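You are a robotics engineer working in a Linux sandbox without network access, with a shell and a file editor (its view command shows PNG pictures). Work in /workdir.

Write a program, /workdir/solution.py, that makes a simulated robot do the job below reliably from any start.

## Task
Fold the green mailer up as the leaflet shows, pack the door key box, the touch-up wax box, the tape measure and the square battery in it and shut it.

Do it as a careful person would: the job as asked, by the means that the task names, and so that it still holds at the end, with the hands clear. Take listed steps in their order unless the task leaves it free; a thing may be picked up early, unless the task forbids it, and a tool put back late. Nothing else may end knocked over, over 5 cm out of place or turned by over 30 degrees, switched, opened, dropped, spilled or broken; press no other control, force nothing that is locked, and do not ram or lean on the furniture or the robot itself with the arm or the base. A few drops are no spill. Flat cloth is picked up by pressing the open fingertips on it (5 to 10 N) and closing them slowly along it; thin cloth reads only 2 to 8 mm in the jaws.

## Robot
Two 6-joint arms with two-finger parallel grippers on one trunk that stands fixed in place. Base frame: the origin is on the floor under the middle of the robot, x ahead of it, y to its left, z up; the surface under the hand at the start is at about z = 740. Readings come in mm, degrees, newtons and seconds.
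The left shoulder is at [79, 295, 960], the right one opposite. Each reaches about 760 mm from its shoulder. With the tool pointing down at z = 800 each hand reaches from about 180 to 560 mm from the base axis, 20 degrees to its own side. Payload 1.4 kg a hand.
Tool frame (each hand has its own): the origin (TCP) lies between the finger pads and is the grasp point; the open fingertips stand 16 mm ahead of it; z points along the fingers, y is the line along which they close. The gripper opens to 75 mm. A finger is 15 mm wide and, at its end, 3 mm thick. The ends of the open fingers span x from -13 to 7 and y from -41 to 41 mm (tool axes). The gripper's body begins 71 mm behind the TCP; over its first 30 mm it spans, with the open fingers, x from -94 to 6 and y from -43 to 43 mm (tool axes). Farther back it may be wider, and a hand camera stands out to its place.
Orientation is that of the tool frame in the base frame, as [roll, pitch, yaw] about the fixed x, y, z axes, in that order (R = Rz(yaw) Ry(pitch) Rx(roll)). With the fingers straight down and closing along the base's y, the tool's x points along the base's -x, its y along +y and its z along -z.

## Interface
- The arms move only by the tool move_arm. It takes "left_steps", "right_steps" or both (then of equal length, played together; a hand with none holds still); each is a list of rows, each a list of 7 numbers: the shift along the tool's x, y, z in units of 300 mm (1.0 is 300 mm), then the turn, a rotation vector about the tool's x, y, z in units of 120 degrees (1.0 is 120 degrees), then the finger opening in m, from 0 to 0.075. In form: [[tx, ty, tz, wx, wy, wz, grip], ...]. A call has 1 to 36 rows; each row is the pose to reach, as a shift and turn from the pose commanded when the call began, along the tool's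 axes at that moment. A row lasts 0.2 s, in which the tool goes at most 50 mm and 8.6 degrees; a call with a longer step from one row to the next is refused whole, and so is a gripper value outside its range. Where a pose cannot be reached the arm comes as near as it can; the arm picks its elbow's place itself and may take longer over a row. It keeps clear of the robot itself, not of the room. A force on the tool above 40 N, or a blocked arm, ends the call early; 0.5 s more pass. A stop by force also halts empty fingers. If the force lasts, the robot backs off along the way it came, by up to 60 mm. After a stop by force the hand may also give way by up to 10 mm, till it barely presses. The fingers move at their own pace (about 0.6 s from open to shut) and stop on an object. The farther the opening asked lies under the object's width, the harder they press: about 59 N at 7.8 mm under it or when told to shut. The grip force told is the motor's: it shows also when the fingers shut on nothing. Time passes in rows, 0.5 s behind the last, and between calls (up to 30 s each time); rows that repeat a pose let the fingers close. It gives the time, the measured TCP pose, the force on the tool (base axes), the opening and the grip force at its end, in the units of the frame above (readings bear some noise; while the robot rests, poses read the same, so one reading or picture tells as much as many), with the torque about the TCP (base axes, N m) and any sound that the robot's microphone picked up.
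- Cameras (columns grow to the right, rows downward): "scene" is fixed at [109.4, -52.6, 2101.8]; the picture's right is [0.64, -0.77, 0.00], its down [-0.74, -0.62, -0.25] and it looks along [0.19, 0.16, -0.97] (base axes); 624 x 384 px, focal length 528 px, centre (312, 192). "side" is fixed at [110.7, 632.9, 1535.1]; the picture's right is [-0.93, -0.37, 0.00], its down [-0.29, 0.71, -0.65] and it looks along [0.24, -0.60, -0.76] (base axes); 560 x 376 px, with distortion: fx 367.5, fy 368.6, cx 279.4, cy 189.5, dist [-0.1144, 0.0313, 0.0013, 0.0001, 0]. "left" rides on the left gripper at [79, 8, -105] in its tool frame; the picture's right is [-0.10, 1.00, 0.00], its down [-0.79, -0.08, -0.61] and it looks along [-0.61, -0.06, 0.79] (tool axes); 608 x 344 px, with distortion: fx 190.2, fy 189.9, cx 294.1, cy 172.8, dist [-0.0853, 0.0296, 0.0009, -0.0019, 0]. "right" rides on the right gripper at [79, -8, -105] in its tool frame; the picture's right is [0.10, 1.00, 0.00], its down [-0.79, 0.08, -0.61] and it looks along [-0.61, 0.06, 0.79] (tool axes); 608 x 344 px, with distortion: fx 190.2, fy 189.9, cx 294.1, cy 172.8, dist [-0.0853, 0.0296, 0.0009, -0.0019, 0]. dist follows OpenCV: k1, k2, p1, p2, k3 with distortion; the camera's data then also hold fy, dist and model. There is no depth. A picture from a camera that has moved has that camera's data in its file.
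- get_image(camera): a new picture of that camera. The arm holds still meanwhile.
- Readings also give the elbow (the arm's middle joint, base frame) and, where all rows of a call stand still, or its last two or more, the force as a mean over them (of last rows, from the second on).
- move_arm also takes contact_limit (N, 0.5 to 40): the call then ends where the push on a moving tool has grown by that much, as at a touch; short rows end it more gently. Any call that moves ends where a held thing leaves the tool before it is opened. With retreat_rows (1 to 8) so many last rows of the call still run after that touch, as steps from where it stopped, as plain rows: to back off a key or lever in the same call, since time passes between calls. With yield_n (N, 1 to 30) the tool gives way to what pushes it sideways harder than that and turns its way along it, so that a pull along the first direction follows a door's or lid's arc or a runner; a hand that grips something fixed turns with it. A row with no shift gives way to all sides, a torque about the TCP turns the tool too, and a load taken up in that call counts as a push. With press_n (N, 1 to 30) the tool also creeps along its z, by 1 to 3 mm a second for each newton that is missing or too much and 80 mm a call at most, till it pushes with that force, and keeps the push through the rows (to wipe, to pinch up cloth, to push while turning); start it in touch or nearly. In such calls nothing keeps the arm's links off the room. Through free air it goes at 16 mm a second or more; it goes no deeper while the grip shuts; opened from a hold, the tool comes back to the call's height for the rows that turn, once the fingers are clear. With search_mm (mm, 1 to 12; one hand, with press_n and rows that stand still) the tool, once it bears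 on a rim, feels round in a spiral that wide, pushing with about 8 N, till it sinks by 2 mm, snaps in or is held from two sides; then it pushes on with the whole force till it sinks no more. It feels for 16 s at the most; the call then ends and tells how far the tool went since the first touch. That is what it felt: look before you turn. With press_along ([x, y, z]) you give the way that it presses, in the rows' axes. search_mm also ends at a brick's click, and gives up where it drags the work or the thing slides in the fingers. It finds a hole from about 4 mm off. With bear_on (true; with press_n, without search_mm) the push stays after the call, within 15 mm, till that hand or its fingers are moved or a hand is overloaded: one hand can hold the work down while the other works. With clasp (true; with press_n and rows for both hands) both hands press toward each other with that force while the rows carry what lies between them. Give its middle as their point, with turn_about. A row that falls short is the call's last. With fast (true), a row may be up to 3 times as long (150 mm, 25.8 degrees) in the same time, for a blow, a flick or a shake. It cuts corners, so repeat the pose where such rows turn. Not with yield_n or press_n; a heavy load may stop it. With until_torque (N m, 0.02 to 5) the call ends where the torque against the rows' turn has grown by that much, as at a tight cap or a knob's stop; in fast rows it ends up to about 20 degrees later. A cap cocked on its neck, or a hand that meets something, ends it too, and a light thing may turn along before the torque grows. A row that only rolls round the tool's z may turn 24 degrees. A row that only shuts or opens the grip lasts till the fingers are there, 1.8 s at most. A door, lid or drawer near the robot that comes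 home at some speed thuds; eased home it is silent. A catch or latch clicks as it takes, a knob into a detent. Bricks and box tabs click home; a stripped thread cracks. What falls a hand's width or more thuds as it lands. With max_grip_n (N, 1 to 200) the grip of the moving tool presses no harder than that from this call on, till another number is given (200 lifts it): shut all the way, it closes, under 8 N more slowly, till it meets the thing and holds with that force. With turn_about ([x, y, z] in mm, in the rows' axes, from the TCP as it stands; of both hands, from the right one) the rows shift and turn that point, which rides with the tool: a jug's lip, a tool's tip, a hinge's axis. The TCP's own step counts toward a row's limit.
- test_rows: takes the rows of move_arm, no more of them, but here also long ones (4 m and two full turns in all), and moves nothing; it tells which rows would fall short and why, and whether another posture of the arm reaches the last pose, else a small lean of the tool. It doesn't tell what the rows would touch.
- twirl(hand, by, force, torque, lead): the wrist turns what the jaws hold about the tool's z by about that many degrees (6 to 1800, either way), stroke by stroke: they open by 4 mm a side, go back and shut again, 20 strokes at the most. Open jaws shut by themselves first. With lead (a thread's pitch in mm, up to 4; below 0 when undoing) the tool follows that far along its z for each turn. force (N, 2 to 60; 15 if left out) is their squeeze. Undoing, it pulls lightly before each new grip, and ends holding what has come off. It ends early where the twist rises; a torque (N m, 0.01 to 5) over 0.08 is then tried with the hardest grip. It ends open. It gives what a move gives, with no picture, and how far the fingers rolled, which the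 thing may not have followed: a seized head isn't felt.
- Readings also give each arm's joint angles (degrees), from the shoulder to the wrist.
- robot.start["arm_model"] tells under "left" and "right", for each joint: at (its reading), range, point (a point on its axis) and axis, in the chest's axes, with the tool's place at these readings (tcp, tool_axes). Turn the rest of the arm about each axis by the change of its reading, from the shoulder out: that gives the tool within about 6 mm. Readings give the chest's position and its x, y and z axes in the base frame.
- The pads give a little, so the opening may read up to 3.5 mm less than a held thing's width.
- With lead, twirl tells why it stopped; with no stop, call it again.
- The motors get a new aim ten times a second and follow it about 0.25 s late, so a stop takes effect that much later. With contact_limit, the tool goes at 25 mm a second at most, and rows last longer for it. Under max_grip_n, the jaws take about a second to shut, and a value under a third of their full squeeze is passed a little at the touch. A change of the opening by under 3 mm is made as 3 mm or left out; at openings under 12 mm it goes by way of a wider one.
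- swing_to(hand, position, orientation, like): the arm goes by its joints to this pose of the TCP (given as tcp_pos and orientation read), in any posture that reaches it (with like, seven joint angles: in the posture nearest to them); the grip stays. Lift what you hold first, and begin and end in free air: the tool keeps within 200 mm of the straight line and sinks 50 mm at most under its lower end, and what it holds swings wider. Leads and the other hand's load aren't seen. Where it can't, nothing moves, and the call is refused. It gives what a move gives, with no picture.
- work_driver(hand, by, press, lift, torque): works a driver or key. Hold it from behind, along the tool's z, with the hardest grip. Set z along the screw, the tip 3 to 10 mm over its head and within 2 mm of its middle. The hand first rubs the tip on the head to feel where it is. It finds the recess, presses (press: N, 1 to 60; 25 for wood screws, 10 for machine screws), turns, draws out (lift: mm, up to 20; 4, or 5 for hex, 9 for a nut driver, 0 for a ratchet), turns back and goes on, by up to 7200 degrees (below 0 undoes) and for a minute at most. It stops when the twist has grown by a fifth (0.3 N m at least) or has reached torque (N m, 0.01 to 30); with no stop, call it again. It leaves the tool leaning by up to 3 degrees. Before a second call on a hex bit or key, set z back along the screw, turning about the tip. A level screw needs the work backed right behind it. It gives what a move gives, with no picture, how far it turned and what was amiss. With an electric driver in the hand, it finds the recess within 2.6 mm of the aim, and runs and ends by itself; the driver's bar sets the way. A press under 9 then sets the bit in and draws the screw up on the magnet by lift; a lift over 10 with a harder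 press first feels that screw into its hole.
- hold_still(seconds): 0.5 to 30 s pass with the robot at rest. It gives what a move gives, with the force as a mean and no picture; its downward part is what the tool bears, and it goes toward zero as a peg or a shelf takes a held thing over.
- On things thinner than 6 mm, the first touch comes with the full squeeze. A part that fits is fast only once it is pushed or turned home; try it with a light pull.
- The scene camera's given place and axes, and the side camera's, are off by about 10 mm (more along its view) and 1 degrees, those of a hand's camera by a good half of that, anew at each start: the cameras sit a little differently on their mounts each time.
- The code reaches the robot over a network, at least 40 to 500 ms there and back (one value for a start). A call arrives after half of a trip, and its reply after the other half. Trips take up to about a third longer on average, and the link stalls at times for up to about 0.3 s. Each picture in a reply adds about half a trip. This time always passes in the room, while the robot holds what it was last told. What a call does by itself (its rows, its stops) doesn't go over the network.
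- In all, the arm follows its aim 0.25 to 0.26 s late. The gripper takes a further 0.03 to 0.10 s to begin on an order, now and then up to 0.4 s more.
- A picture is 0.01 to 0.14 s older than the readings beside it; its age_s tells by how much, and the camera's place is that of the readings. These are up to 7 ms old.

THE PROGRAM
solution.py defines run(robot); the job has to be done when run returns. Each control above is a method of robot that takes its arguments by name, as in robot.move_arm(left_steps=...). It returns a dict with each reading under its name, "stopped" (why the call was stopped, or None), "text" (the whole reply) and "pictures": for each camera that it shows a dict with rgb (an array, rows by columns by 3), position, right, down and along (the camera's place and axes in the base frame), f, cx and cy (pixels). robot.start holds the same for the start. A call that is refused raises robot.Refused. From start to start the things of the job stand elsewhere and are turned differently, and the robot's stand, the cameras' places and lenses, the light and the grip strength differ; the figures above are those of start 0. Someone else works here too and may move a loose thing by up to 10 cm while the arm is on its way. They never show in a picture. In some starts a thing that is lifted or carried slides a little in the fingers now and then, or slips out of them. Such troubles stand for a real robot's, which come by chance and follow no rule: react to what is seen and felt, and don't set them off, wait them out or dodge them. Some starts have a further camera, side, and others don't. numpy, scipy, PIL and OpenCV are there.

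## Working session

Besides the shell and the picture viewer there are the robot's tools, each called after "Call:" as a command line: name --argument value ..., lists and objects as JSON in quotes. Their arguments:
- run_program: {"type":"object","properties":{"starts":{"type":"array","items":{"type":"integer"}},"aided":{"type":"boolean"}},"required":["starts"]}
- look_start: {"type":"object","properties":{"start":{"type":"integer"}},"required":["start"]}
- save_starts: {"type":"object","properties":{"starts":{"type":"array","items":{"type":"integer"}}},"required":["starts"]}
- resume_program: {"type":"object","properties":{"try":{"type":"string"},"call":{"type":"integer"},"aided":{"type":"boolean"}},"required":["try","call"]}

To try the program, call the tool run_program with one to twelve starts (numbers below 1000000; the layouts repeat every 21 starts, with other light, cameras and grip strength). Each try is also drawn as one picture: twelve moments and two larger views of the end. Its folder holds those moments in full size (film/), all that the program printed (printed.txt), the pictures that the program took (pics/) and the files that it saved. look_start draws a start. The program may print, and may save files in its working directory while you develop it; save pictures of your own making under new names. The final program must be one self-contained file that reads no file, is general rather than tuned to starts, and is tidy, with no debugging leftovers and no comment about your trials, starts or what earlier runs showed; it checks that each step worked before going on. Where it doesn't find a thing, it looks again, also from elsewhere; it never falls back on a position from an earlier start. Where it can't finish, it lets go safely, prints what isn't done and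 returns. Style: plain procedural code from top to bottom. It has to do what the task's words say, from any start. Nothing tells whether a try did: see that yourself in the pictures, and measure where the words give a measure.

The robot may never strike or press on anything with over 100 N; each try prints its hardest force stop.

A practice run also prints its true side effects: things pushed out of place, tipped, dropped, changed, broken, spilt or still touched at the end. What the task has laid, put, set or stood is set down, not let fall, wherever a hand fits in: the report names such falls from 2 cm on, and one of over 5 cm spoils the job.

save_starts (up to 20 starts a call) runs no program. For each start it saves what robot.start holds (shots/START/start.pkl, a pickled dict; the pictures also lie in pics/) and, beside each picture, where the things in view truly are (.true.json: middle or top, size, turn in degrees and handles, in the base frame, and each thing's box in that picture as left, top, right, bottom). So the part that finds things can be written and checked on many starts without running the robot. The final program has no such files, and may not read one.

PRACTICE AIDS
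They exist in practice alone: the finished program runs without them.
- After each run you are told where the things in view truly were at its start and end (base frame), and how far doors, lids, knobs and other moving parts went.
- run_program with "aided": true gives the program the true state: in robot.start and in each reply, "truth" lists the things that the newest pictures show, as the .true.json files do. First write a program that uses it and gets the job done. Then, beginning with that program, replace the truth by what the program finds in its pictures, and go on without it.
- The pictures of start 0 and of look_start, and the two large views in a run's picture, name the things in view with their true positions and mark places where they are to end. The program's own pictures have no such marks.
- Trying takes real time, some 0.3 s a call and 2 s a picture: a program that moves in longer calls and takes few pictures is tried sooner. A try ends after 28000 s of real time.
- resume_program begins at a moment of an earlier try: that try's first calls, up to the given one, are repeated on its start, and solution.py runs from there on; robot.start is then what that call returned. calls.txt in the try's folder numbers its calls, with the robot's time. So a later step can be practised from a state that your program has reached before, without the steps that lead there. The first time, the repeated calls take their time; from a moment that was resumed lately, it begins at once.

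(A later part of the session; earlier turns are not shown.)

```bash
cd /workdir && cat src/e_pack.py src/f_run.py
```

```text
# ---------------------------------------------------------------- moving the things

# Each thing's place in the mailer (u, v), the turn of the jaws on it, how far before its middle it is gripped,
# and the hand's lean toward the robot and tilt toward the right.
PACKING = {'door key box': (-48, 4, 0, 0, 29, 12), 'touch-up wax box': (-4, 4, 0, 0, 29, 0),
           'tape measure': (46, 20, 0, 7, 34, -12), 'square battery': (44, -22, 90, -3, 22, -12)}


def corners_of(name, place):
    return apply(on_table(place), np.array([(a, b, 1) for a in (-1, 0, 1) for b in (-1, 0, 1)]) * [*np.divide(SIZE[name], 2), THICK / 2])


def hold_on(turn, lean, before=0, tilt=0):
    """The hand's pose in a thing's frame, with its lowest fingertip just over the table."""
    R = rot(Z, turn) @ rot(X, tilt) @ rot(Y, -lean) @ np.diag([-1.0, 1, -1])
    lowest = min((R @ ([x, y, 16] - TIP))[2] for x in (-3, 7) for y in (-28, 28))
    return frame(R, rot(Z, turn) @ (-before * X) + (2.5 - lowest) * Z - R @ TIP)


def span_of(name, turn):
    """The thing's width between jaws that are turned by this much on it."""
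    return min(side / max(abs(share), 0.1) + 15 * np.sqrt(1 - share ** 2) for side, share in zip(SIZE[name], (sin(turn), cos(turn))))


def room_at(hand, name, T, opening):
    """How freely the hand gets to this pose at a thing: the least of its joints' leeway and its gaps to all that is near."""
    room = min(leeway(hand, T), leeway(hand, shifted(T, 45 * Z)))
    if room < 0:
        return room
    centres, radii = (part[len(BALLS) - 21:] for part in bulk(hand, T, opening))
    x, _, z = centres.T
    robot = np.hypot(np.maximum(x - 171, 0), np.maximum(np.maximum(z - 864, 779 - z - 45), 0)) - radii
    leaflet = max(555, apply(T, TIP)[0] + 45) + 0.5 * (z - TABLE) - x - radii
    near = np.vstack([corners_of(thing, place) for thing, place in S['things'].items() if thing != name]
                     + [folded(on_table(S['place']), S['folds'], RIM_POINT)])
    near = np.vstack([near[near[:, 2] > TABLE + 6], np.zeros(3)])
    return min(room, robot.min(), leaflet.min(), (np.linalg.norm(centres[:, None] - near, axis=2) - radii[:, None]).min())


def packing_grasp(name, place):
    """The room, the hand, the jaws' turn and the hold of the best grasp that can take the thing from here into the mailer."""
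    _, _, first, before, lean, _ = PACKING[name]
    hand = HANDS[int(place[1] < 0)]
    grasps = [(turn, hold_on(turn, lean, before)) for turn in range(first, 360, 90 if len(set(SIZE[name])) == 1 else 180)]
    return max(((room_at(hand, name, on_table(place) @ hold, span_of(name, turn) + 24), hand, turn, hold) for turn, hold in grasps),
               key=lambda grasp: grasp[0])


def any_grasp(name, place):
    """The same for a grasp that only has to get the thing away from here; a square, level and central one is liked best."""
    grasps = []
    for before in (0, -12, 12):
        for hand, square, skew, lean, tilt in product(HANDS, range(0, 360, 90), (0, -15, 15, -30, 30), (24, 12, 33, 0, -15, -30), (0, -12, 12)):
            span, hold = span_of(name, square + skew), hold_on(square + skew, lean, before, tilt)
            if span < 56:
                room = room_at(hand, name, on_table(place) @ hold, span + 24)
                oddness = abs(skew) / 6 + abs(tilt) / 3 + abs(before) / 4 + abs(lean - 20) / 40 + 4 * (side_of(hand) * place[1] < 0)
                grasps.append((min(room, 14) - oddness - 50 * (room < 2), room, hand, square + skew, hold))
        best = max(grasps, key=lambda grasp: grasp[0])[1:]
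        if best[0] > 6:
            break
    return best


def expect_held(hand, name):
    expect(width(hand) > min(SIZE[name]) - 6, f'the {name} slipped out of the fingers')


def pick_up(name, plan):
    """Look at the thing from just above it and grip it as the plan says. Gives the hand and its hold."""
    for _ in range(3):
        place = S['things'][name]
        room, hand, turn, hold = plan(name, place)
        expect(room > 1, f'the {name} is out of reach')
        stand_back(other(hand))
        move(hand, *by_joints(hand, shifted(on_table(place) @ hold, 60 * Z)), grip=75, step=42, turn=7.5, rest=1)
        clearness, found = spot_thing(posed(photo(hand)), name, place)
        expect(clearness > 0.6, f'the {name} is no longer where it was')
        period = 90 if len(set(SIZE[name])) == 1 else 180
        found[2] = place[2] + (found[2] - place[2] + period / 2) % period - period / 2
        S['things'][name] = found
        if np.linalg.norm(found - place) < 15:
            break
    T, span = on_table(found) @ hold, span_of(name, turn)
    move(hand, shifted(T, 26 * Z), grip=min(75, span + 24), step=15)
    move(hand, T, step=6, rest=1)
    move(hand, grip=0, max_grip_n=25, rest=3)
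    expect(min(SIZE[name]) - 6 < width(hand) < span + 9, f'the fingers missed the {name}')
    S['carrying'] = hand
    move(hand, shifted(T, 28 * Z), step=10)
    expect_held(hand, name)
    return hand, hold


def carry(hand, T):
    """Take the thing in the hand to this pose without letting it sink on the way."""
    path = by_joints(hand, T)
    heights = np.linspace(apply(S['goal'][hand], TIP)[2], apply(T, TIP)[2], len(path) + 1)[1:]
    move(hand, *[shifted(P, (height - apply(P, TIP)[2]) * Z) for P, height in zip(path, heights)], step=30, turn=6)


def put_down(hand, name, T, gap):
    """Set the thing down with the hand at this pose, open the jaws by the gap and lift the hand off."""
    move(hand, shifted(T, 20 * Z), step=12)
    move(hand, T, step=5, rest=1)
    expect_held(hand, name)
    S['carrying'] = None
    move(hand, grip=min(75, width(hand) + gap), rest=2)
    move(hand, shifted(T, 25 * Z), step=8, max_grip_n=200)
    move(hand, shifted(T, 80 * Z))


def is_aside(name):
    place = S['things'][name]
    return np.abs(corners_of(name, place)[:, 1]).min() > 303


def put_aside(name):
    """Put the thing down clear of the work, turned so that it can be taken from there into the mailer."""
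    hand, hold = pick_up(name, any_grasp)

    def liking(place):
        others = [np.linalg.norm(place[:2] - p[:2]) - 85 for thing, p in S['things'].items() if thing != name]
        clear = np.abs(corners_of(name, place)[:, 1]).min() - 308
        room = min(room_at(hand, name, on_table(place) @ hold, width(hand) + 14), packing_grasp(name, place)[0], clear, *others)
        return min(room, 18) - abs(place[0] - S['things'][name][0]) / 100

    place = max((np.array([x, 348 * side_of(hand), yaw], float) for x in range(350, 511, 20) for yaw in range(0, 360, 30)), key=liking)
    carry(hand, shifted(on_table(place) @ hold, 28 * Z))
    put_down(hand, name, on_table(place) @ hold, 14)


def is_near(goal, distance, turn):
    return np.linalg.norm(S['place'][:2] - goal[:2]) < distance and abs(wrapped(S['place'][2] - goal[2])) < turn


def place_in_box(name):
    return apply(inv(on_table(S['place'])), [*S['things'][name][:2], TABLE])[:2]


def is_packed(name):
    return np.all(np.abs(place_in_box(name)) < [70, 44])


def pack(name):
    """Lift the thing over the side wall and set it on the mailer's floor, or on what has come to lie in its place."""
    u, v, _, before, lean, tilt = PACKING[name]
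    hand, _ = pick_up(name, packing_grasp)
    taken = any(np.all(np.abs(spot - [u, v]) < 22) for spot in S['packed'])
    floor = CARD + THICK * taken + 0.4 * abs(tilt) * width(hand) / 44

    def holding_at(u, v, z):
        return on_table(S['place']) @ frame(rot(Z, 90) @ rot(X, tilt), [u, v, z]) @ hold_on(0, lean, before)

    out, near = -side_of(hand), min(v, -6)
    carry(hand, holding_at(280 * out, near, 30))
    expect_held(hand, name)
    survey()
    expect(is_near(WORK, 60, 15), 'the mailer has been moved')
    move(hand, holding_at(170 * out, near, 30), holding_at(160 * out, near, 72), holding_at(u, near, 72), holding_at(u, v, floor + 55), step=20)
    put_down(hand, name, holding_at(u, v, floor), 8)
    move(hand, holding_at(170 * out, near, 115))


# ---------------------------------------------------------------- the job

def let_go():
    """Set down what is carried, open the fingers and draw both hands back the way they point."""
    if S['carrying'] and width(S['carrying']) > 15:
        T = where(S['carrying'])
        try:
            move(S['carrying'], shifted(T, (TABLE + 8 - apply(T, TIP)[2]) * Z), step=5, contact_limit=10)
        except RuntimeError:
            pass
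    S['holder'] = S['carrying'] = None
    for hand in HANDS:
        T = where(hand)
        if apply(T, TIP)[2] < TABLE + 200:
            move(hand, T, grip=min(75, width(hand) + 16 * (width(hand) > 1)), rest=3, max_grip_n=200)
            move(hand, shifted(T, 10 * Z - 30 * T[:3, 2]), shifted(T, 50 * Z - 80 * T[:3, 2]), step=10)


def attempt(what, step, done, changed=(), things=(), tries=3):
    """Do the step till the pictures show it done; changed names the folds and things those things that it may move."""
    for _ in range(tries):
        if done():
            break
        before = dict(S['folds'])
        try:
            step()
        except RuntimeError as trouble:
            print(f'Trouble with {what}: {trouble}.')
            S['folds'] = before
            let_go()
        survey(*changed)
        if things:
            find_things(*things)
    expect(done(), f'{what} failed')


def hold(hand, wall=88):
    """Have this hand, or none, hold the mailer by its front wall."""
    if S['holder'] not in (None, hand):
        release_front()
        survey()
    if S['holder'] != hand:
        take_front(hand, wall)
        survey()


def leave_at_work():
    """Let the mailer stand free at the working place."""
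    if not is_near(WORK, 30, 8):
        hold('right', 90)
    hold(None)


def front_hand():
    """The hand on the front wall's side of the blank when it lies crosswise."""
    return HANDS[int(cos(S['place'][2]) > 0)]


def measure_up():
    for _ in range(3):
        try:
            calibrate()
            break
        except RuntimeError as trouble:
            print(f'Trouble with measuring the mailer: {trouble}.')
    expect('scene' in S, 'measuring the mailer failed')
    survey()


def clear_table():
    find_things(*SIZE)
    for name in sorted(SIZE, key=lambda name: -abs(S['things'][name][1])):
        attempt(f'putting the {name} aside', lambda: put_aside(name), lambda: is_aside(name), things=[name], tries=4)


def raise_long_walls():
    hand, walls = front_hand(), ['base', 'back', 'front']
    limit = max(580, apply(on_table(S['place']), RIM_POINT)[:, 0].max())
    goal = np.array([379, 40 * side_of(hand), 90 + 90 * side_of(hand)], float)  # just between the robot and the leaflet

    def lowest_wall():
        return min(S['folds']['front'], S['folds']['back'])

    attempt('laying the mailer crosswise', lambda: drag_blank(goal, limit), lambda: is_near(goal, 30, 11), tries=7)
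    attempt("lifting the front wall's edge", lambda: lift_front_edge(hand), lambda: S['folds']['front'] > 11, ['front'], tries=5)
    attempt('creasing the front and back walls', lambda: crease_long_walls(hand, goal), lambda: lowest_wall() > 18, walls)
    attempt('raising the front and back walls', lambda: overfold_long_walls(hand), lambda: lowest_wall() > 68, walls)
    attempt('turning the mailer', lambda: turn_mailer(other(hand)), lambda: is_near(WORK, 70, 20), ['back', 'front'])


def turn_ears_in(hand):
    def open_ears():
        return [wall for wall in ('back', 'front') if S['folds'][f'{hand} {wall} ear'] < 55]

    def fold():
        hold(other(hand), 83)
        for wall in open_ears():
            fold_ear(hand, wall)

    attempt(f'turning the {hand} ears in', fold, lambda: not open_ears(), ['back', f'{hand} back ear', f'{hand} front ear'])


def close_side(hand):
    def standing():
        return S['folds'][hand + ' outer'] > 80 and S['folds'][hand + ' top'] + S['folds'][hand + ' inner'] > 160

    def roll():
        leaning = S['folds'][other(hand) + ' outer'] < 45
        S['clicks'] = 0
        travel(hand, from_side(hand, 200, -5, 110, 50), grip=0)
        if leaning:
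            right_back_wall(hand)
        if S['folds'][hand + ' outer'] < 30:
            get_under_flap(hand)
        crease_wall_top(hand)
        if leaning:
            right_back_wall(hand)
        roll_side_wall(hand)

    def fold():
        hold(other(hand))
        if standing():
            travel(hand, from_side(hand, 100, -15, 100, 10, 25), grip=30)
            move(hand, from_side(hand, 85, -5, 60, 0, 25))
        else:
            roll()
        seat_side_wall(hand)
        if S['clicks'] >= 2:
            press_side_wall(hand)

    S['clicks'], parts = 0, [hand + ' outer', hand + ' top', hand + ' inner']
    attempt(f'closing the {hand} side wall', fold, lambda: standing() and S['clicks'] >= 2, ['back', *parts])
    S['folds'].update(dict.fromkeys(['front', 'back', hand + ' front ear', hand + ' back ear', *parts], 90))


def pack_things():
    def fetch():
        leave_at_work()
        (pack if packing_grasp(name, S['things'][name])[0] > 4 else put_aside)(name)

    hold(None)
    find_things(*SIZE)
    for name in PACKING:
        attempt(f'packing the {name}', fetch, lambda: is_packed(name), things=[name], tries=5)
        S['packed'].append(place_in_box(name))
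        del S['things'][name]


def close_lid():
    def tuck():
        hold('right', 90)
        crease_tuck('left')

    def wing():
        hold(other(hand), 90)
        fold_wing(hand)

    def shut():
        leave_at_work()
        shut_lid('right')

    attempt('folding the tuck flap', tuck, lambda: S['folds']['tuck'] > 38, ['lid', 'tuck'])
    for hand in HANDS:
        attempt(f'folding the {hand} wing', wing, lambda: S['folds'][hand + ' wing'] > 78, ['lid', hand + ' wing'])
    attempt('shutting the lid', shut, lambda: S['folds']['lid'] > 83, ['lid', 'tuck'])


def run(robot):
    S.clear()
    S.update(robot=robot, reply=robot.start, error=dict.fromkeys(HANDS, np.zeros(len(ERROR_SIGMA))), mount={}, astray=set(),
             folds=dict.fromkeys(FOLDS, 0.0), things={}, packed=[], holder=None, carrying=None, clicks=0)
    S['command'], S['goal'] = ({hand: reading(hand) for hand in HANDS} for _ in range(2))
    S['grip'] = {hand: min(75.0, width(hand)) for hand in HANDS}
    try:
        measure_up()
        clear_table()
        raise_long_walls()
        for hand in HANDS:
            turn_ears_in(hand)
        for hand in HANDS[::-1]:
            close_side(hand)
        pack_things()
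        close_lid()
        print('The mailer is folded, packed and shut.')
    except (RuntimeError, robot.Refused) as trouble:
        print(f'Not done: {trouble}. The mailer is not packed and shut.')
        try:
            let_go()
            stand_back(*HANDS)
        except (RuntimeError, robot.Refused) as trouble:
            print(f'The hands are not clear: {trouble}.')
```

```bash
cd /workdir && cat dev/hooks.py dev/build.py dev/lg.sh dev/sub.py dev/off.py tmp/s1.py
```

```text
# ================================================================ dev hooks
import pickle, copy, base64, zlib, inspect, time, traceback
np.set_printoptions(precision=1, suppress=True, linewidth=220)
DEV = {'n': 0, 'skip': None, 'ck': {}, 'shots': 0, 'truth': {}, 'depth': 0}
TRUTH_NAME = {'front wall': 'front', 'back wall': 'back', 'lid': 'lid', 'tuck flap': 'tuck'}
for _s in HANDS:
    TRUTH_NAME.update({_s + ' front ear': _s + ' front ear', _s + ' back ear': _s + ' back ear', _s + ' lid wing': _s + ' wing',
                       _s + ' outer wall': _s + ' outer', _s + ' wall top': _s + ' top', _s + ' inner wall': _s + ' inner'})
def note(*a):
    with open('log.txt', 'a') as f: print(*a, file=f)
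def short(n): return 'Tip' if n == 'base' else ''.join(w[0] for w in n.split()).upper() if ' ' in n else n[0].upper() + n[1]
class Counter:
    def __init__(s, robot): s.robot, s.start, s.Refused = robot, robot.start, robot.Refused
    def __getattr__(s, name):
        def f(**k):
            DEV['n'] += 1
            r = getattr(s.robot, name)(**k)
            take_truth(r)
            return r
        return f
def take_truth(r):
    if 'truth' not in r: return
    DEV['raw'] = r['truth']; DEV['fresh'] = set()
    for t in r['truth']:
        n = t['name']
        if n == 'green mailer' or n in SIZE: DEV['truth'][n] = np.array([*t['centre'][:2], t['yaw'], t['centre'][2], t.get('tilt', 0)]); DEV['fresh'].add(n)
        if n == 'green mailer': DEV['truth']['base'] = t.get('tilt', 0); DEV['fresh'].add('base')
        elif 'now' in t and n[13:] in TRUTH_NAME: DEV['truth'][TRUTH_NAME[n[13:]]] = t['now']; DEV['fresh'].add(TRUTH_NAME[n[13:]])
def mapped(name='green mailer'):
    if name not in DEV['truth']: return None
    T = DEV.get('map', np.eye(4)) @ on_table(DEV['truth'][name][:3])
    return np.r_[T[:2, 3], np.degrees(np.arctan2(T[1, 0], T[0, 0]))]
def ints(v): return '(' + ','.join('%d' % round(x) for x in v) + ')'
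def truth_line():
    if 'green mailer' not in DEV['truth']: return ''
    b = DEV['truth']['green mailer']
    return 'box%s%s ' % (ints(mapped()), '^%d/%d' % (b[3] - 741, b[4]) if b[3] > 743 or b[4] > 2 else '') + ' '.join('%s=%.0f' % (short(n), DEV['truth'][n]) for n in FOLDS[1:] if n in DEV['fresh'] and abs(DEV['truth'][n]) > 2.5)
_play = play
def play(paths, grips, **options):
    DEV['depth'] += 1
    try: _play(paths, grips, **options)
    finally:
        DEV['depth'] -= 1
        r = S['reply']; f = sys._getframe(1)
        while f.f_code.co_name in ('play', 'drive', 'move', 'travel', '<listcomp>', '<dictcomp>'): f = f.f_back
        if r['stopped'] or 'short by' in r['text'] or not DEV['depth'] and f.f_code.co_name not in ('find_command',):
            B = on_table(S['place']) if 'place' in S else np.eye(4)
            note('  %d t%.0f %s:%d' % (DEV['n'], r['clock'], f.f_code.co_name, f.f_lineno - f.f_code.co_firstlineno),
                 *['%s%s w%.0f%s F%s' % (h[0], ints(apply(inv(B) @ where(h), TIP)), width(h), '/%.0f' % r[h + '_grasp_force'] if 2 < r[h + '_grasp_force'] < 30 else '', ints(np.array(r[h + '_ft_force']) @ B[:3, :3])) for h in HANDS if h in paths or f.f_code.co_name in ('overfold_long_walls', 'bend_over')], truth_line(),
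                 *['STOP ' + r['stopped'][:90]] * 1 if r['stopped'] else [], *re.findall(r'heard[^\n]*', r['text'])[:1],
                 *['SHORT ' + x[:110] for x in re.findall(r'row \d+: ([^)]*short[^)]*)', r['text'].replace(' (1 is at the shoulder)', ''))[:1]])
import sys
def light_state(): return copy.deepcopy({k: v for k, v in S.items() if k not in ('robot', 'reply', 'pictures')})
_photo = photo
def photo(camera):
    pic = _photo(camera)
    DEV.setdefault('photos', []).append(dict({k: v for k, v in pic.items() if k != 'green'}, rgb=pic['rgb'].astype(np.uint8)))
    return pic
def dump(kind, **more):
    DEV['shots'] += 1
    pickle.dump(dict(more, kind=kind, n=DEV['n'], pics=DEV.get('photos', []), truth=copy.deepcopy(DEV['truth']), fresh=set(DEV.get('fresh', ())), map=DEV.get('map'), after=light_state()), open('%s_%04d.pkl' % (kind, DEV['n']), 'wb'))
    DEV['photos'] = []
_calibrate = calibrate
def calibrate():
    t0 = time.process_time()
    try: _calibrate()
    finally: dump('cal')
    if 'green mailer' in DEV['truth']: DEV['map'] = on_table(S['place']) @ inv(on_table(DEV['truth']['green mailer'][:3]))
    note('CAL', S['place'], DEV['truth'].get('green mailer'), S['error'], 'cpu %.0f' % (time.process_time() - t0))
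_survey = survey
def survey(*changed, **k):
    if DEV['skip']: return
    before, t0 = light_state(), time.process_time(); DEV['photos'] = []
    try: _survey(*changed, **k)
    except RuntimeError as e:
        note('SURVEY FAILED', e)
        if not OVERRIDE: raise
    finally: dump('survey', before=before, changed=changed)
    tr = DEV['truth']
    note('SURVEY', DEV['n'], ints(S['place']), 'err', wrapped(S['place'] - mapped()) if tr else '', ' '.join('%s=%.0f%s' % (short(n), S['folds'][n], '/%.0f' % tr[n] if n in DEV.get('fresh', ()) else '') for n in FOLDS if max(abs(S['folds'][n]), abs(tr.get(n, 0))) > 4), 'cpu %.1f' % (time.process_time() - t0))
    if OVERRIDE and tr:
        if np.abs(wrapped(S['place'] - mapped())).max() > 5: S['place'] = mapped(); note('OVERRIDE place')
        for n in FOLDS:
            if n in DEV['fresh'] and abs(S['folds'][n] - tr[n]) > 12: S['folds'][n] = tr[n]; note('OVERRIDE', n)
_glance = glance
def glance(*changed):
    before = light_state(); DEV['photos'] = []
    try: _glance(*changed)
    finally:
        dump('glance', before=before, changed=changed); tr = DEV['truth']
        note('GLANCE', DEV['n'], ints(S['place']), 'err', wrapped(S['place'] - mapped()) if tr else '', ' '.join('%s=%.0f/%.0f' % (short(n), S['folds'][n], tr.get(n, 0)) for n in changed))
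_find_things = find_things
def find_things(*names):
    if DEV['skip']: return
    try: _find_things(*names)
    except RuntimeError as e:
        note('FIND FAILED', e)
        if not OVERRIDE: raise
    finally:
        if DEV.get('photos'): dump('find', names=names)
    for n in names:
        p, t = S['things'].get(n), mapped(n)
        note('THING', n, p, 'true', t, DEV['truth'][n][3:] if t is not None else '', 'in box', place_in_box(n) if p is not None else '')
        if OVERRIDE and t is not None and (p is None or np.linalg.norm(p[:2] - t[:2]) > 12): S['things'][n] = t; note('OVERRIDE', n)
_spot = spot_thing
def spot_thing(pic, name, near=None):
    c, p = _spot(pic, name, near)
    if near is not None:
        note('   SPOT', name, '%.1f' % c, p, 'true', mapped(name)); dump('spot', name=name, near=near)
    return c, p
_hold, _measure_up, _attempt = hold, measure_up, attempt
def hold(*a):
    if not DEV['skip']: _hold(*a)
def measure_up():
    if 'SAVED' in globals():
        DEV['skip'], DEV['n'], st, DEV['map'], DEV['truth'] = pickle.loads(zlib.decompress(base64.b64decode(SAVED)))
        st['folds'].setdefault('base', 0.0); S.update(st); take_truth(S['reply']); DEV['saved'] = copy.deepcopy(st); S['things'].update({n: np.zeros(3) for n in SIZE if n not in S['things']})
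    else: _measure_up()
def attempt(what, *a, **k):
    if DEV['skip']:
        if what != DEV['skip']: return
        DEV['skip'] = None; S.update(DEV['saved'])
        S['pictures'] = [posed(photo(c)) for c in ('scene', *[h for h in HANDS if h != S['holder']])]
    else:
        DEV['ck'][what] = (what, DEV['n'], light_state(), DEV.get('map'), copy.deepcopy(DEV['truth'])); pickle.dump(DEV['ck'], open('ckpt.pkl', 'wb'))
    note('ATTEMPT', what, 'call', DEV['n'], 't%.0f' % S['reply']['clock'])
    if STOP and what.startswith(STOP): raise KeyboardInterrupt
    _attempt(what, *a, **k)
_print = print
def print(*a, **k):
    if 'file' not in k: note('PRINT', *a)
    _print(*a, **k)
_run = run
def run(robot):
    take_truth(robot.start)
    try: _run(Counter(robot))
    except KeyboardInterrupt: note('STOPPED')
    except Exception: note(traceback.format_exc()); raise
    note('END t%.0f calls %d' % (S['reply']['clock'], DEV['n']))
_in_place = expect_in_place
def expect_in_place():
    DEV['photos'] = []
    try: _in_place()
    finally: dump('check')
_drive = drive
def drive(paths, grips=None, step=25.0, turn=5.0, rest=0, **options):
    f = sys._getframe(1)
    while f.f_code.co_name in ('move', 'travel'): f = f.f_back
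    n = max(map(len, paths.values()))
    if f.f_code.co_name in SPLIT and step < 10 and n > 3:
        for k in range(0, n, 2): _drive({h: p[k:k + 2] for h, p in paths.items()}, grips, step, turn, rest * (k + 2 >= n), **options)
    else: _drive(paths, grips, step, turn, rest, **options)
# python3 dev/build.py [dev] [override] [stop=TEXT] [run=045_start11 at=TEXT] [extra=file]
import sys, pickle, base64, zlib, glob, py_compile
opt = dict((a.split('=', 1) + [1])[:2] for a in sys.argv[1:])
src = '\n\n\n'.join(open('/workdir/src/%s.py' % f).read().strip('\n') for f in 'a_core b_model c_see c_things d_fold e_pack f_run'.split()) + '\n'
if 'extra' in opt: src += open(opt['extra']).read()
if opt:
    src += '\nOVERRIDE, STOP, SPLIT = %r, %r, %r\n' % ('override' in opt, opt.get('stop'), opt.get('split', '').split(',')) + open('/workdir/dev/hooks.py').read()
if 'run' in opt:
    d = glob.glob('/workdir/runs/%s*' % opt['run'])[0]
    ck = pickle.load(open(d + '/ckpt.pkl', 'rb'))
    st = [v for k, v in ck.items() if opt['at'] in k][0]
    src += '\nSAVED = %r\n' % base64.b64encode(zlib.compress(pickle.dumps(st)))
    print('resume', d.split('/')[-1], 'call', st[1], st[0])
open('/workdir/solution.py', 'w').write(src)
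py_compile.compile('/workdir/solution.py', doraise=True)
print(len(src.splitlines()), 'lines')
#!/bin/bash
# lg.sh run [from-regex] [to-regex]: compact log
sed -n "/${2:-.}/,/${3:-^END}/p" /workdir/runs/$1*/log.txt | grep -v "stand_back\|find_things:\|calibrate:" | sed -E 's/ (Fr|Ba|[RL](FE|BE|O|T|I))=(8[89]|9[012])( |$)/ /g; s/ (Fr|Ba|[RL](FE|BE|O|T|I))=(8[89]|9[012])( |$)/ /g; s/^  //' | cut -c1-${W:-190}
def sub(p, *pairs):
    p = '/workdir/src/%s.py' % p if '/' not in p else p
    s = open(p).read()
    for a, b in zip(pairs[::2], pairs[1::2]):
        assert s.count(a) == 1, (p, a, s.count(a))
        s = s.replace(a, b)
    open(p, 'w').write(s)
# offline helpers on hook pickles
import pickle, glob, sys, copy, time
for f in 'a_core b_model c_see c_things d_fold e_pack f_run'.split(): exec(open('/workdir/src/%s.py' % f).read())
np.set_printoptions(precision=1, suppress=True, linewidth=220)
def short(n): return 'Tip' if n == 'base' else ''.join(w[0] for w in n.split()).upper() if ' ' in n else n[0].upper() + n[1]
def load(path, when='after'):
    d = pickle.load(open(path, 'rb')); S.clear(); S.update(copy.deepcopy(d.get(when) or d['after'])); S['folds'].setdefault('base', 0.0)
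    for p in d['pics']:
        p['rgb'] = p['rgb'].astype(np.float32); p['green'] = green_share(p['rgb'])
    return d
def mapped(d, name='green mailer'):
    if name not in d['truth']: return None
    T = (np.eye(4) if d['map'] is None else d['map']) @ on_table(d['truth'][name][:3])
    return np.r_[T[:2, 3], np.degrees(np.arctan2(T[1, 0], T[0, 0]))]
def view(pic, gamma=0.6, scale=2, crop=None, lines=(), mask=True):
    im = (255 * (pic['rgb'] / 255) ** gamma).astype(np.uint8)
    if mask and 'clear' in pic: im = (im * (0.65 + 0.35 * pic['clear'][..., None])).astype(np.uint8)
    im = cv2.resize(im, None, fx=scale, fy=scale, interpolation=cv2.INTER_CUBIC)
    for pts, col in lines:
        cv2.polylines(im, [np.round(8 * ((project(pic, pic['camera'], pts)[0] + 0.5) * scale - 0.5)).astype(np.int32)], True, col, 1, cv2.LINE_AA, 3)
    if crop is not None:
        c, w, h = crop
        x, y = ((project(pic, pic['camera'], c)[0] + 0.5) * scale).astype(int)
        im = np.pad(im, ((2000, 2000), (2000, 2000), (0, 0)))[2000 + y - h // 2:2000 + y + h // 2, 2000 + x - w // 2:2000 + x + w // 2]
    return np.ascontiguousarray(im)
def thing_line(name, place, col, z=THICK): return apply(on_table(place), np.array([(1, 1, 0), (1, -1, 0), (-1, -1, 0), (-1, 1, 0)]) * [*np.divide(SIZE[name], 2), 0] + z * Z), col
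def box_lines(place, folds, col=(255, 255, 0), only=None):
    F = panel_frames(folds)
    return [(apply(on_table(place) @ F[n], np.pad(np.array(PANELS[n][3], float), ((0, 0), (0, 1))) + CARD / 2 * Z), col) for n in PANELS if only is None or n in only]
def sheet(ims, cols, path='/workdir/tmp/m.png', tags=None):
    h, w = max(i.shape[0] for i in ims), max(i.shape[1] for i in ims)
    out = np.zeros((h * -(-len(ims) // cols), w * cols, 3), np.uint8)
    for k, im in enumerate(ims):
        im = im if im.ndim == 3 else np.repeat(np.clip(im * 255, 0, 255).astype(np.uint8)[..., None], 3, 2)
        im = im.copy()
        if tags: cv2.putText(im, str(tags[k]), (3, 12), 0, 0.42, (255, 255, 255), 1, cv2.LINE_AA)
        out[k // cols * h:k // cols * h + im.shape[0], k % cols * w:k % cols * w + im.shape[1]] = im
    cv2.imwrite(path, out[..., ::-1])
# re-run surveys offline
exec(open('/workdir/dev/off.py').read())
for pat in sys.argv[1:]:
  for f in sorted(glob.glob('runs/'+pat)):
    d=load(f,'before'); pics=list(map(posed,d['pics'][:3 if not S['holder'] else 2])); t0=time.time()
    if S['folds']['left outer']>80: S['folds'].update({n:90 for n in FOLDS if n.split()[-1] not in ('lid','tuck','wing')})
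    d['changed']=(('base',) if d['changed'][:2]==('back','front') else ())+d['changed']; ok=recognise(pics,d['changed'],range(-24,25,4),130); tr=d['truth']
    print(f[5:].replace('survey_',''),ok,wrapped(S['place']-mapped(d)) if tr else S['place'],' '.join('%s=%.0f%s'%(short(n),S['folds'][n],'/%.0f'%tr[n] if n in d['fresh'] else '') for n in FOLDS if n in d['changed'] or n in('front','back','lid') and S['folds']['front']),'%.1f'%(time.time()-t0))
```

```bash
cd /workdir && grep -h "ATTEMPT\|SURVEY\|PRINT" runs/048_start7/log.txt | cut -c1-200; echo; grep -h "ATTEMPT\|SURVEY\|PRINT" runs/048_start15/log.txt | cut -c1-220; python3 tmp/s1.py '048_start7/survey_02*'
```

```text
SURVEY 37 (458,3,-107) err [0.9 0.1 0. ]  cpu 0.9
ATTEMPT putting the door key box aside call 42 t80
SURVEY 58 (459,3,-107) err [1.1 0.2 0. ]  cpu 0.7
ATTEMPT putting the square battery aside call 58 t103
SURVEY 74 (459,3,-107) err [1.1 0.6 0. ]  cpu 0.9
ATTEMPT putting the tape measure aside call 74 t136
SURVEY 94 (459,3,-107) err [1.1 0.2 0. ]  cpu 0.9
SURVEY 110 (458,3,-107) err [ 0.7  0.4 -0. ]  cpu 0.9
ATTEMPT putting the touch-up wax box aside call 110 t206
SURVEY 126 (458,3,-107) err [ 0.9  0.2 -0. ]  cpu 0.8
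ATTEMPT laying the mailer crosswise call 126 t237
SURVEY 137 (419,32,-145) err [-0.3  0.3 -0.4]  cpu 0.9
SURVEY 148 (404,32,-164) err [-0.3 -0.1 -0. ]  cpu 0.9
SURVEY 159 (394,38,-170) err [-1.  -1.  -0.5]  cpu 1.0
SURVEY 170 (392,38,-171) err [-0.4  0.2 -0.2]  cpu 1.0
SURVEY 181 (391,38,-172) err [-0.7 -0.2 -0. ]  cpu 1.0
ATTEMPT creasing the front and back walls call 181 t346
SURVEY 205 (384,39,-173) err [-1.2  2.   0. ] Fr=58/53 Ba=29/28 cpu 1.6
ATTEMPT raising the front and back walls call 205 t407
SURVEY 222 (383,14,-173) err [-2.   5.3 -0.3] Fr=81/54 Ba=-3/27 cpu 1.4
SURVEY FAILED the mailer is not to be made out
PRINT Not done: the mailer is not to be made out. The mailer is not packed and shut.

SURVEY 37 (441,35,-119) err [ 0.9  1.  -0. ]  cpu 1.0
ATTEMPT putting the tape measure aside call 55 t91
SURVEY 71 (441,35,-119) err [ 0.7  0.8 -0. ]  cpu 1.0
ATTEMPT putting the square battery aside call 71 t114
SURVEY 87 (441,35,-119) err [0.8 0.9 0. ]  cpu 1.0
ATTEMPT putting the door key box aside call 87 t140
SURVEY 103 (441,35,-119) err [ 0.8  0.4 -0. ]  cpu 0.9
ATTEMPT putting the touch-up wax box aside call 103 t166
SURVEY 123 (441,35,-119) err [ 0.8  0.9 -0. ]  cpu 0.9
ATTEMPT laying the mailer crosswise call 128 t212
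SURVEY 139 (419,41,-149) err [ 0.6  0.7 -0.3]  cpu 0.9
SURVEY 150 (397,37,-165) err [-0.2  0.2  0.1]  cpu 0.9
SURVEY 161 (396,36,-167) err [-0.7 -0.1 -0.9]  cpu 0.8
SURVEY 172 (393,37,-170) err [-0.5  0.5 -0.8]  cpu 0.8
SURVEY 183 (391,37,-171) err [-1.4  0.3 -0.9]  cpu 1.2
SURVEY 194 (390,37,-172) err [-1.3 -0.1 -0.9]  cpu 0.9
ATTEMPT creasing the front and back walls call 194 t319
PRINT Trouble with creasing the front and back walls: stopped in row 8 (left hand): the force on the tool passed its limit at 40 N (the readings are from after the stop); the commanded pose is now the measured one.
SURVEY 219 (391,43,-170) err [ 0.1 -0.3 -0.1] Fr=8/8 cpu 1.3
SURVEY 243 (385,44,-171) err [-1.3  2.3 -0.6] Fr=57/52 Ba=28/26 cpu 1.2
ATTEMPT raising the front and back walls call 243 t433
SURVEY 260 (387,22,-170) err [-1.7  5.6 -0.8] Fr=84/55 Ba=-2/26 cpu 1.6
SURVEY 277 (392,2,-171) err [-0.2  0.3 -0.9] Fr=84/81 Ba=75/79 Li=7/-0 cpu 1.5
ATTEMPT turning the mailer call 277 t574
SURVEY 290 (401,-8,-90) err [ 0.8  0.1 -0.8] Fr=84 Ba=80 cpu 2.1
ATTEMPT turning the left ears in call 290 t601
SURVEY 299 (396,-3,-90) err [-1.9 -0.3 -0.2] Fr=85/83 Ba=81/76 cpu 0.6
SURVEY 312 (399,-3,-92) err [-1.4  1.  -0.3] Fr=81/83 Ba=64/62 LFE=89/98 LBE=95/88 cpu 1.2
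ATTEMPT turning the right ears in call 312 t658
SURVEY 319 (401,-2,-91) err [ 0.4  0.7 -0.1] Fr=85 Ba=63 LFE=89/98 LBE=95/88 cpu 1.1
SURVEY 328 (394,3,-89) err [-1.9  1.2 -0.1] Fr=86/84 Ba=68/64 LFE=89/98 LBE=95/88 cpu 0.5
SURVEY 341 (396,3,-89) err [-1.2  1.2 -0.5] Fr=83/83 Ba=62/61 RFE=102/98 LFE=89/98 RBE=86/88 LBE=95/88 cpu 1.2
ATTEMPT closing the right side wall call 341 t723
SURVEY 384 (394,7,-89) err [-0.3  1.9 -0.8] Fr=83/88 Ba=87/88 RFE=102/90 LFE=89/98 RBE=86 LBE=95/88 RO=90 RT=95 RI=93/102 cpu 1.2
ATTEMPT closing the left side wall call 384 t819
SURVEY 391 (401,2,-90) err [-0.1  0.1 -0.4] Fr=102 Ba=87 RFE=90/90 LFE=89 RBE=90/90 LBE=95 RO=90/90 RT=90/77 RI=90/102 cpu 1.0
SURVEY 400 (415,8,-89) err [-4.2  3.5 -0.5] Fr=79/91 Ba=97/89 RFE=90/90 LFE=89/98 RBE=90/90 LBE=95 RO=90/90 RT=90/77 RI=90/102 cpu 0.7
SURVEY 433 (423,4,-89) err [-0.4  1.9 -0.1] Fr=79/89 Ba=89/90 Li=4/0 RFE=90/90 LFE=89/90 RBE=90/90 LBE=95 RO=90/90 LO=91 RT=90/77 LT=89 RI=90/102 LI=90 cpu 1.1
SURVEY 442 (424,4,-89) err [ 0.   1.1 -0.1] Fr=90 Ba=90 RFE=90/90 LFE=90/90 RBE=90 LBE=90 RO=90/90 LO=90/90 RT=90/77 LT=90/88 RI=90 LI=90/92 cpu 1.0
ATTEMPT packing the door key box call 448 t942
SURVEY 457 (424,5,-89) err [ 0.1  1.3 -0.1] Fr=90 Ba=90 RFE=90 LFE=90/90 RBE=90 LBE=90/90 RO=90/90 LO=90/90 RT=90/77 LT=90/88 RI=90 LI=90/92 cpu 0.6
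SURVEY 468 (427,3,-89) err [-0.5  0.4 -0.8] Fr=90 Ba=90 RFE=90/90 LFE=90/90 RBE=90 LBE=90 RO=90/90 LO=90/90 RT=90/77 LT=90/88 RI=90 LI=90/92 cpu 1.2
ATTEMPT packing the touch-up wax box call 468 t969
SURVEY 477 (397,0,-90) err [-0.4  0.7 -0.8] Fr=90/90 Ba=90/90 RFE=90/90 LFE=90/90 RBE=90/90 LBE=90 RO=90/90 LO=90 RT=90/77 LT=90 RI=90/102 LI=90 cpu 0.7
SURVEY 484 (398,0,-90) err [ 0.4  0.5 -0.6] Fr=90 Ba=90 RFE=90/90 LFE=90 RBE=90 LBE=90 RO=90/90 LO=90/90 RT=90/77 LT=90/88 RI=90/102 LI=90/92 cpu 1.2
PRINT Trouble with packing the touch-up wax box: the touch-up wax box is no longer where it was.
SURVEY 492 (397,0,-90) err [-0.2  0.4 -0.6] Fr=90 Ba=90 RFE=90 LFE=90/90 RBE=90 LBE=90 RO=90/90 LO=90/90 RT=90/77 LT=90/88 RI=90/102 LI=90/92 cpu 1.1
PRINT Trouble with packing the touch-up wax box: the touch-up wax box is no longer where it was.
SURVEY 505 (397,0,-90) err [-0.   0.5 -0.6] Fr=90 Ba=90 RFE=90 LFE=90/90 RBE=90 LBE=90 RO=90/90 LO=90/90 RT=90/77 LT=90/88 RI=90/102 LI=90/92 cpu 1.1
PRINT Trouble with packing the touch-up wax box: the touch-up wax box is no longer where it was.
SURVEY 518 (397,0,-90) err [-0.4  0.3 -0.6] Fr=90 Ba=90 RFE=90 LFE=90/90 RBE=90 LBE=90 RO=90/90 LO=90/90 RT=90/77 LT=90/88 RI=90/102 LI=90/92 cpu 1.1
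PRINT Trouble with packing the touch-up wax box: the touch-up wax box is no longer where it was.
SURVEY 531 (398,0,-90) err [ 0.4  0.3 -0.6] Fr=90 Ba=90 RFE=90/90 LFE=90 RBE=90 LBE=90 RO=90/90 LO=90/90 RT=90/77 LT=90/88 RI=90/102 LI=90/92 cpu 1.1
PRINT Trouble with packing the touch-up wax box: the touch-up wax box is no longer where it was.
SURVEY 544 (397,0,-90) err [ 0.   0.4 -0.6] Fr=90 Ba=90 RFE=90/90 LFE=90 RBE=90/90 LBE=90 RO=90/90 LO=90/90 RT=90/77 LT=90/88 RI=90/102 LI=90 cpu 1.2
PRINT Not done: packing the touch-up wax box failed. The mailer is not packed and shut.
048_start7/0205.pkl True [-1.1  1.6  0. ] Tip=-0 Fr=59/53 Ba=26/28 Li=1/0 1.8
048_start7/0222.pkl True [-1.1  5.7 -0.3] Tip=60 Fr=-17/54 Ba=59/27 Li=0/0 1.8
048_start7/0243.pkl True [-3.7 14.8 -0.5] Tip=42 Fr=77/74 Ba=41/41 Li=1/1 1.8
```

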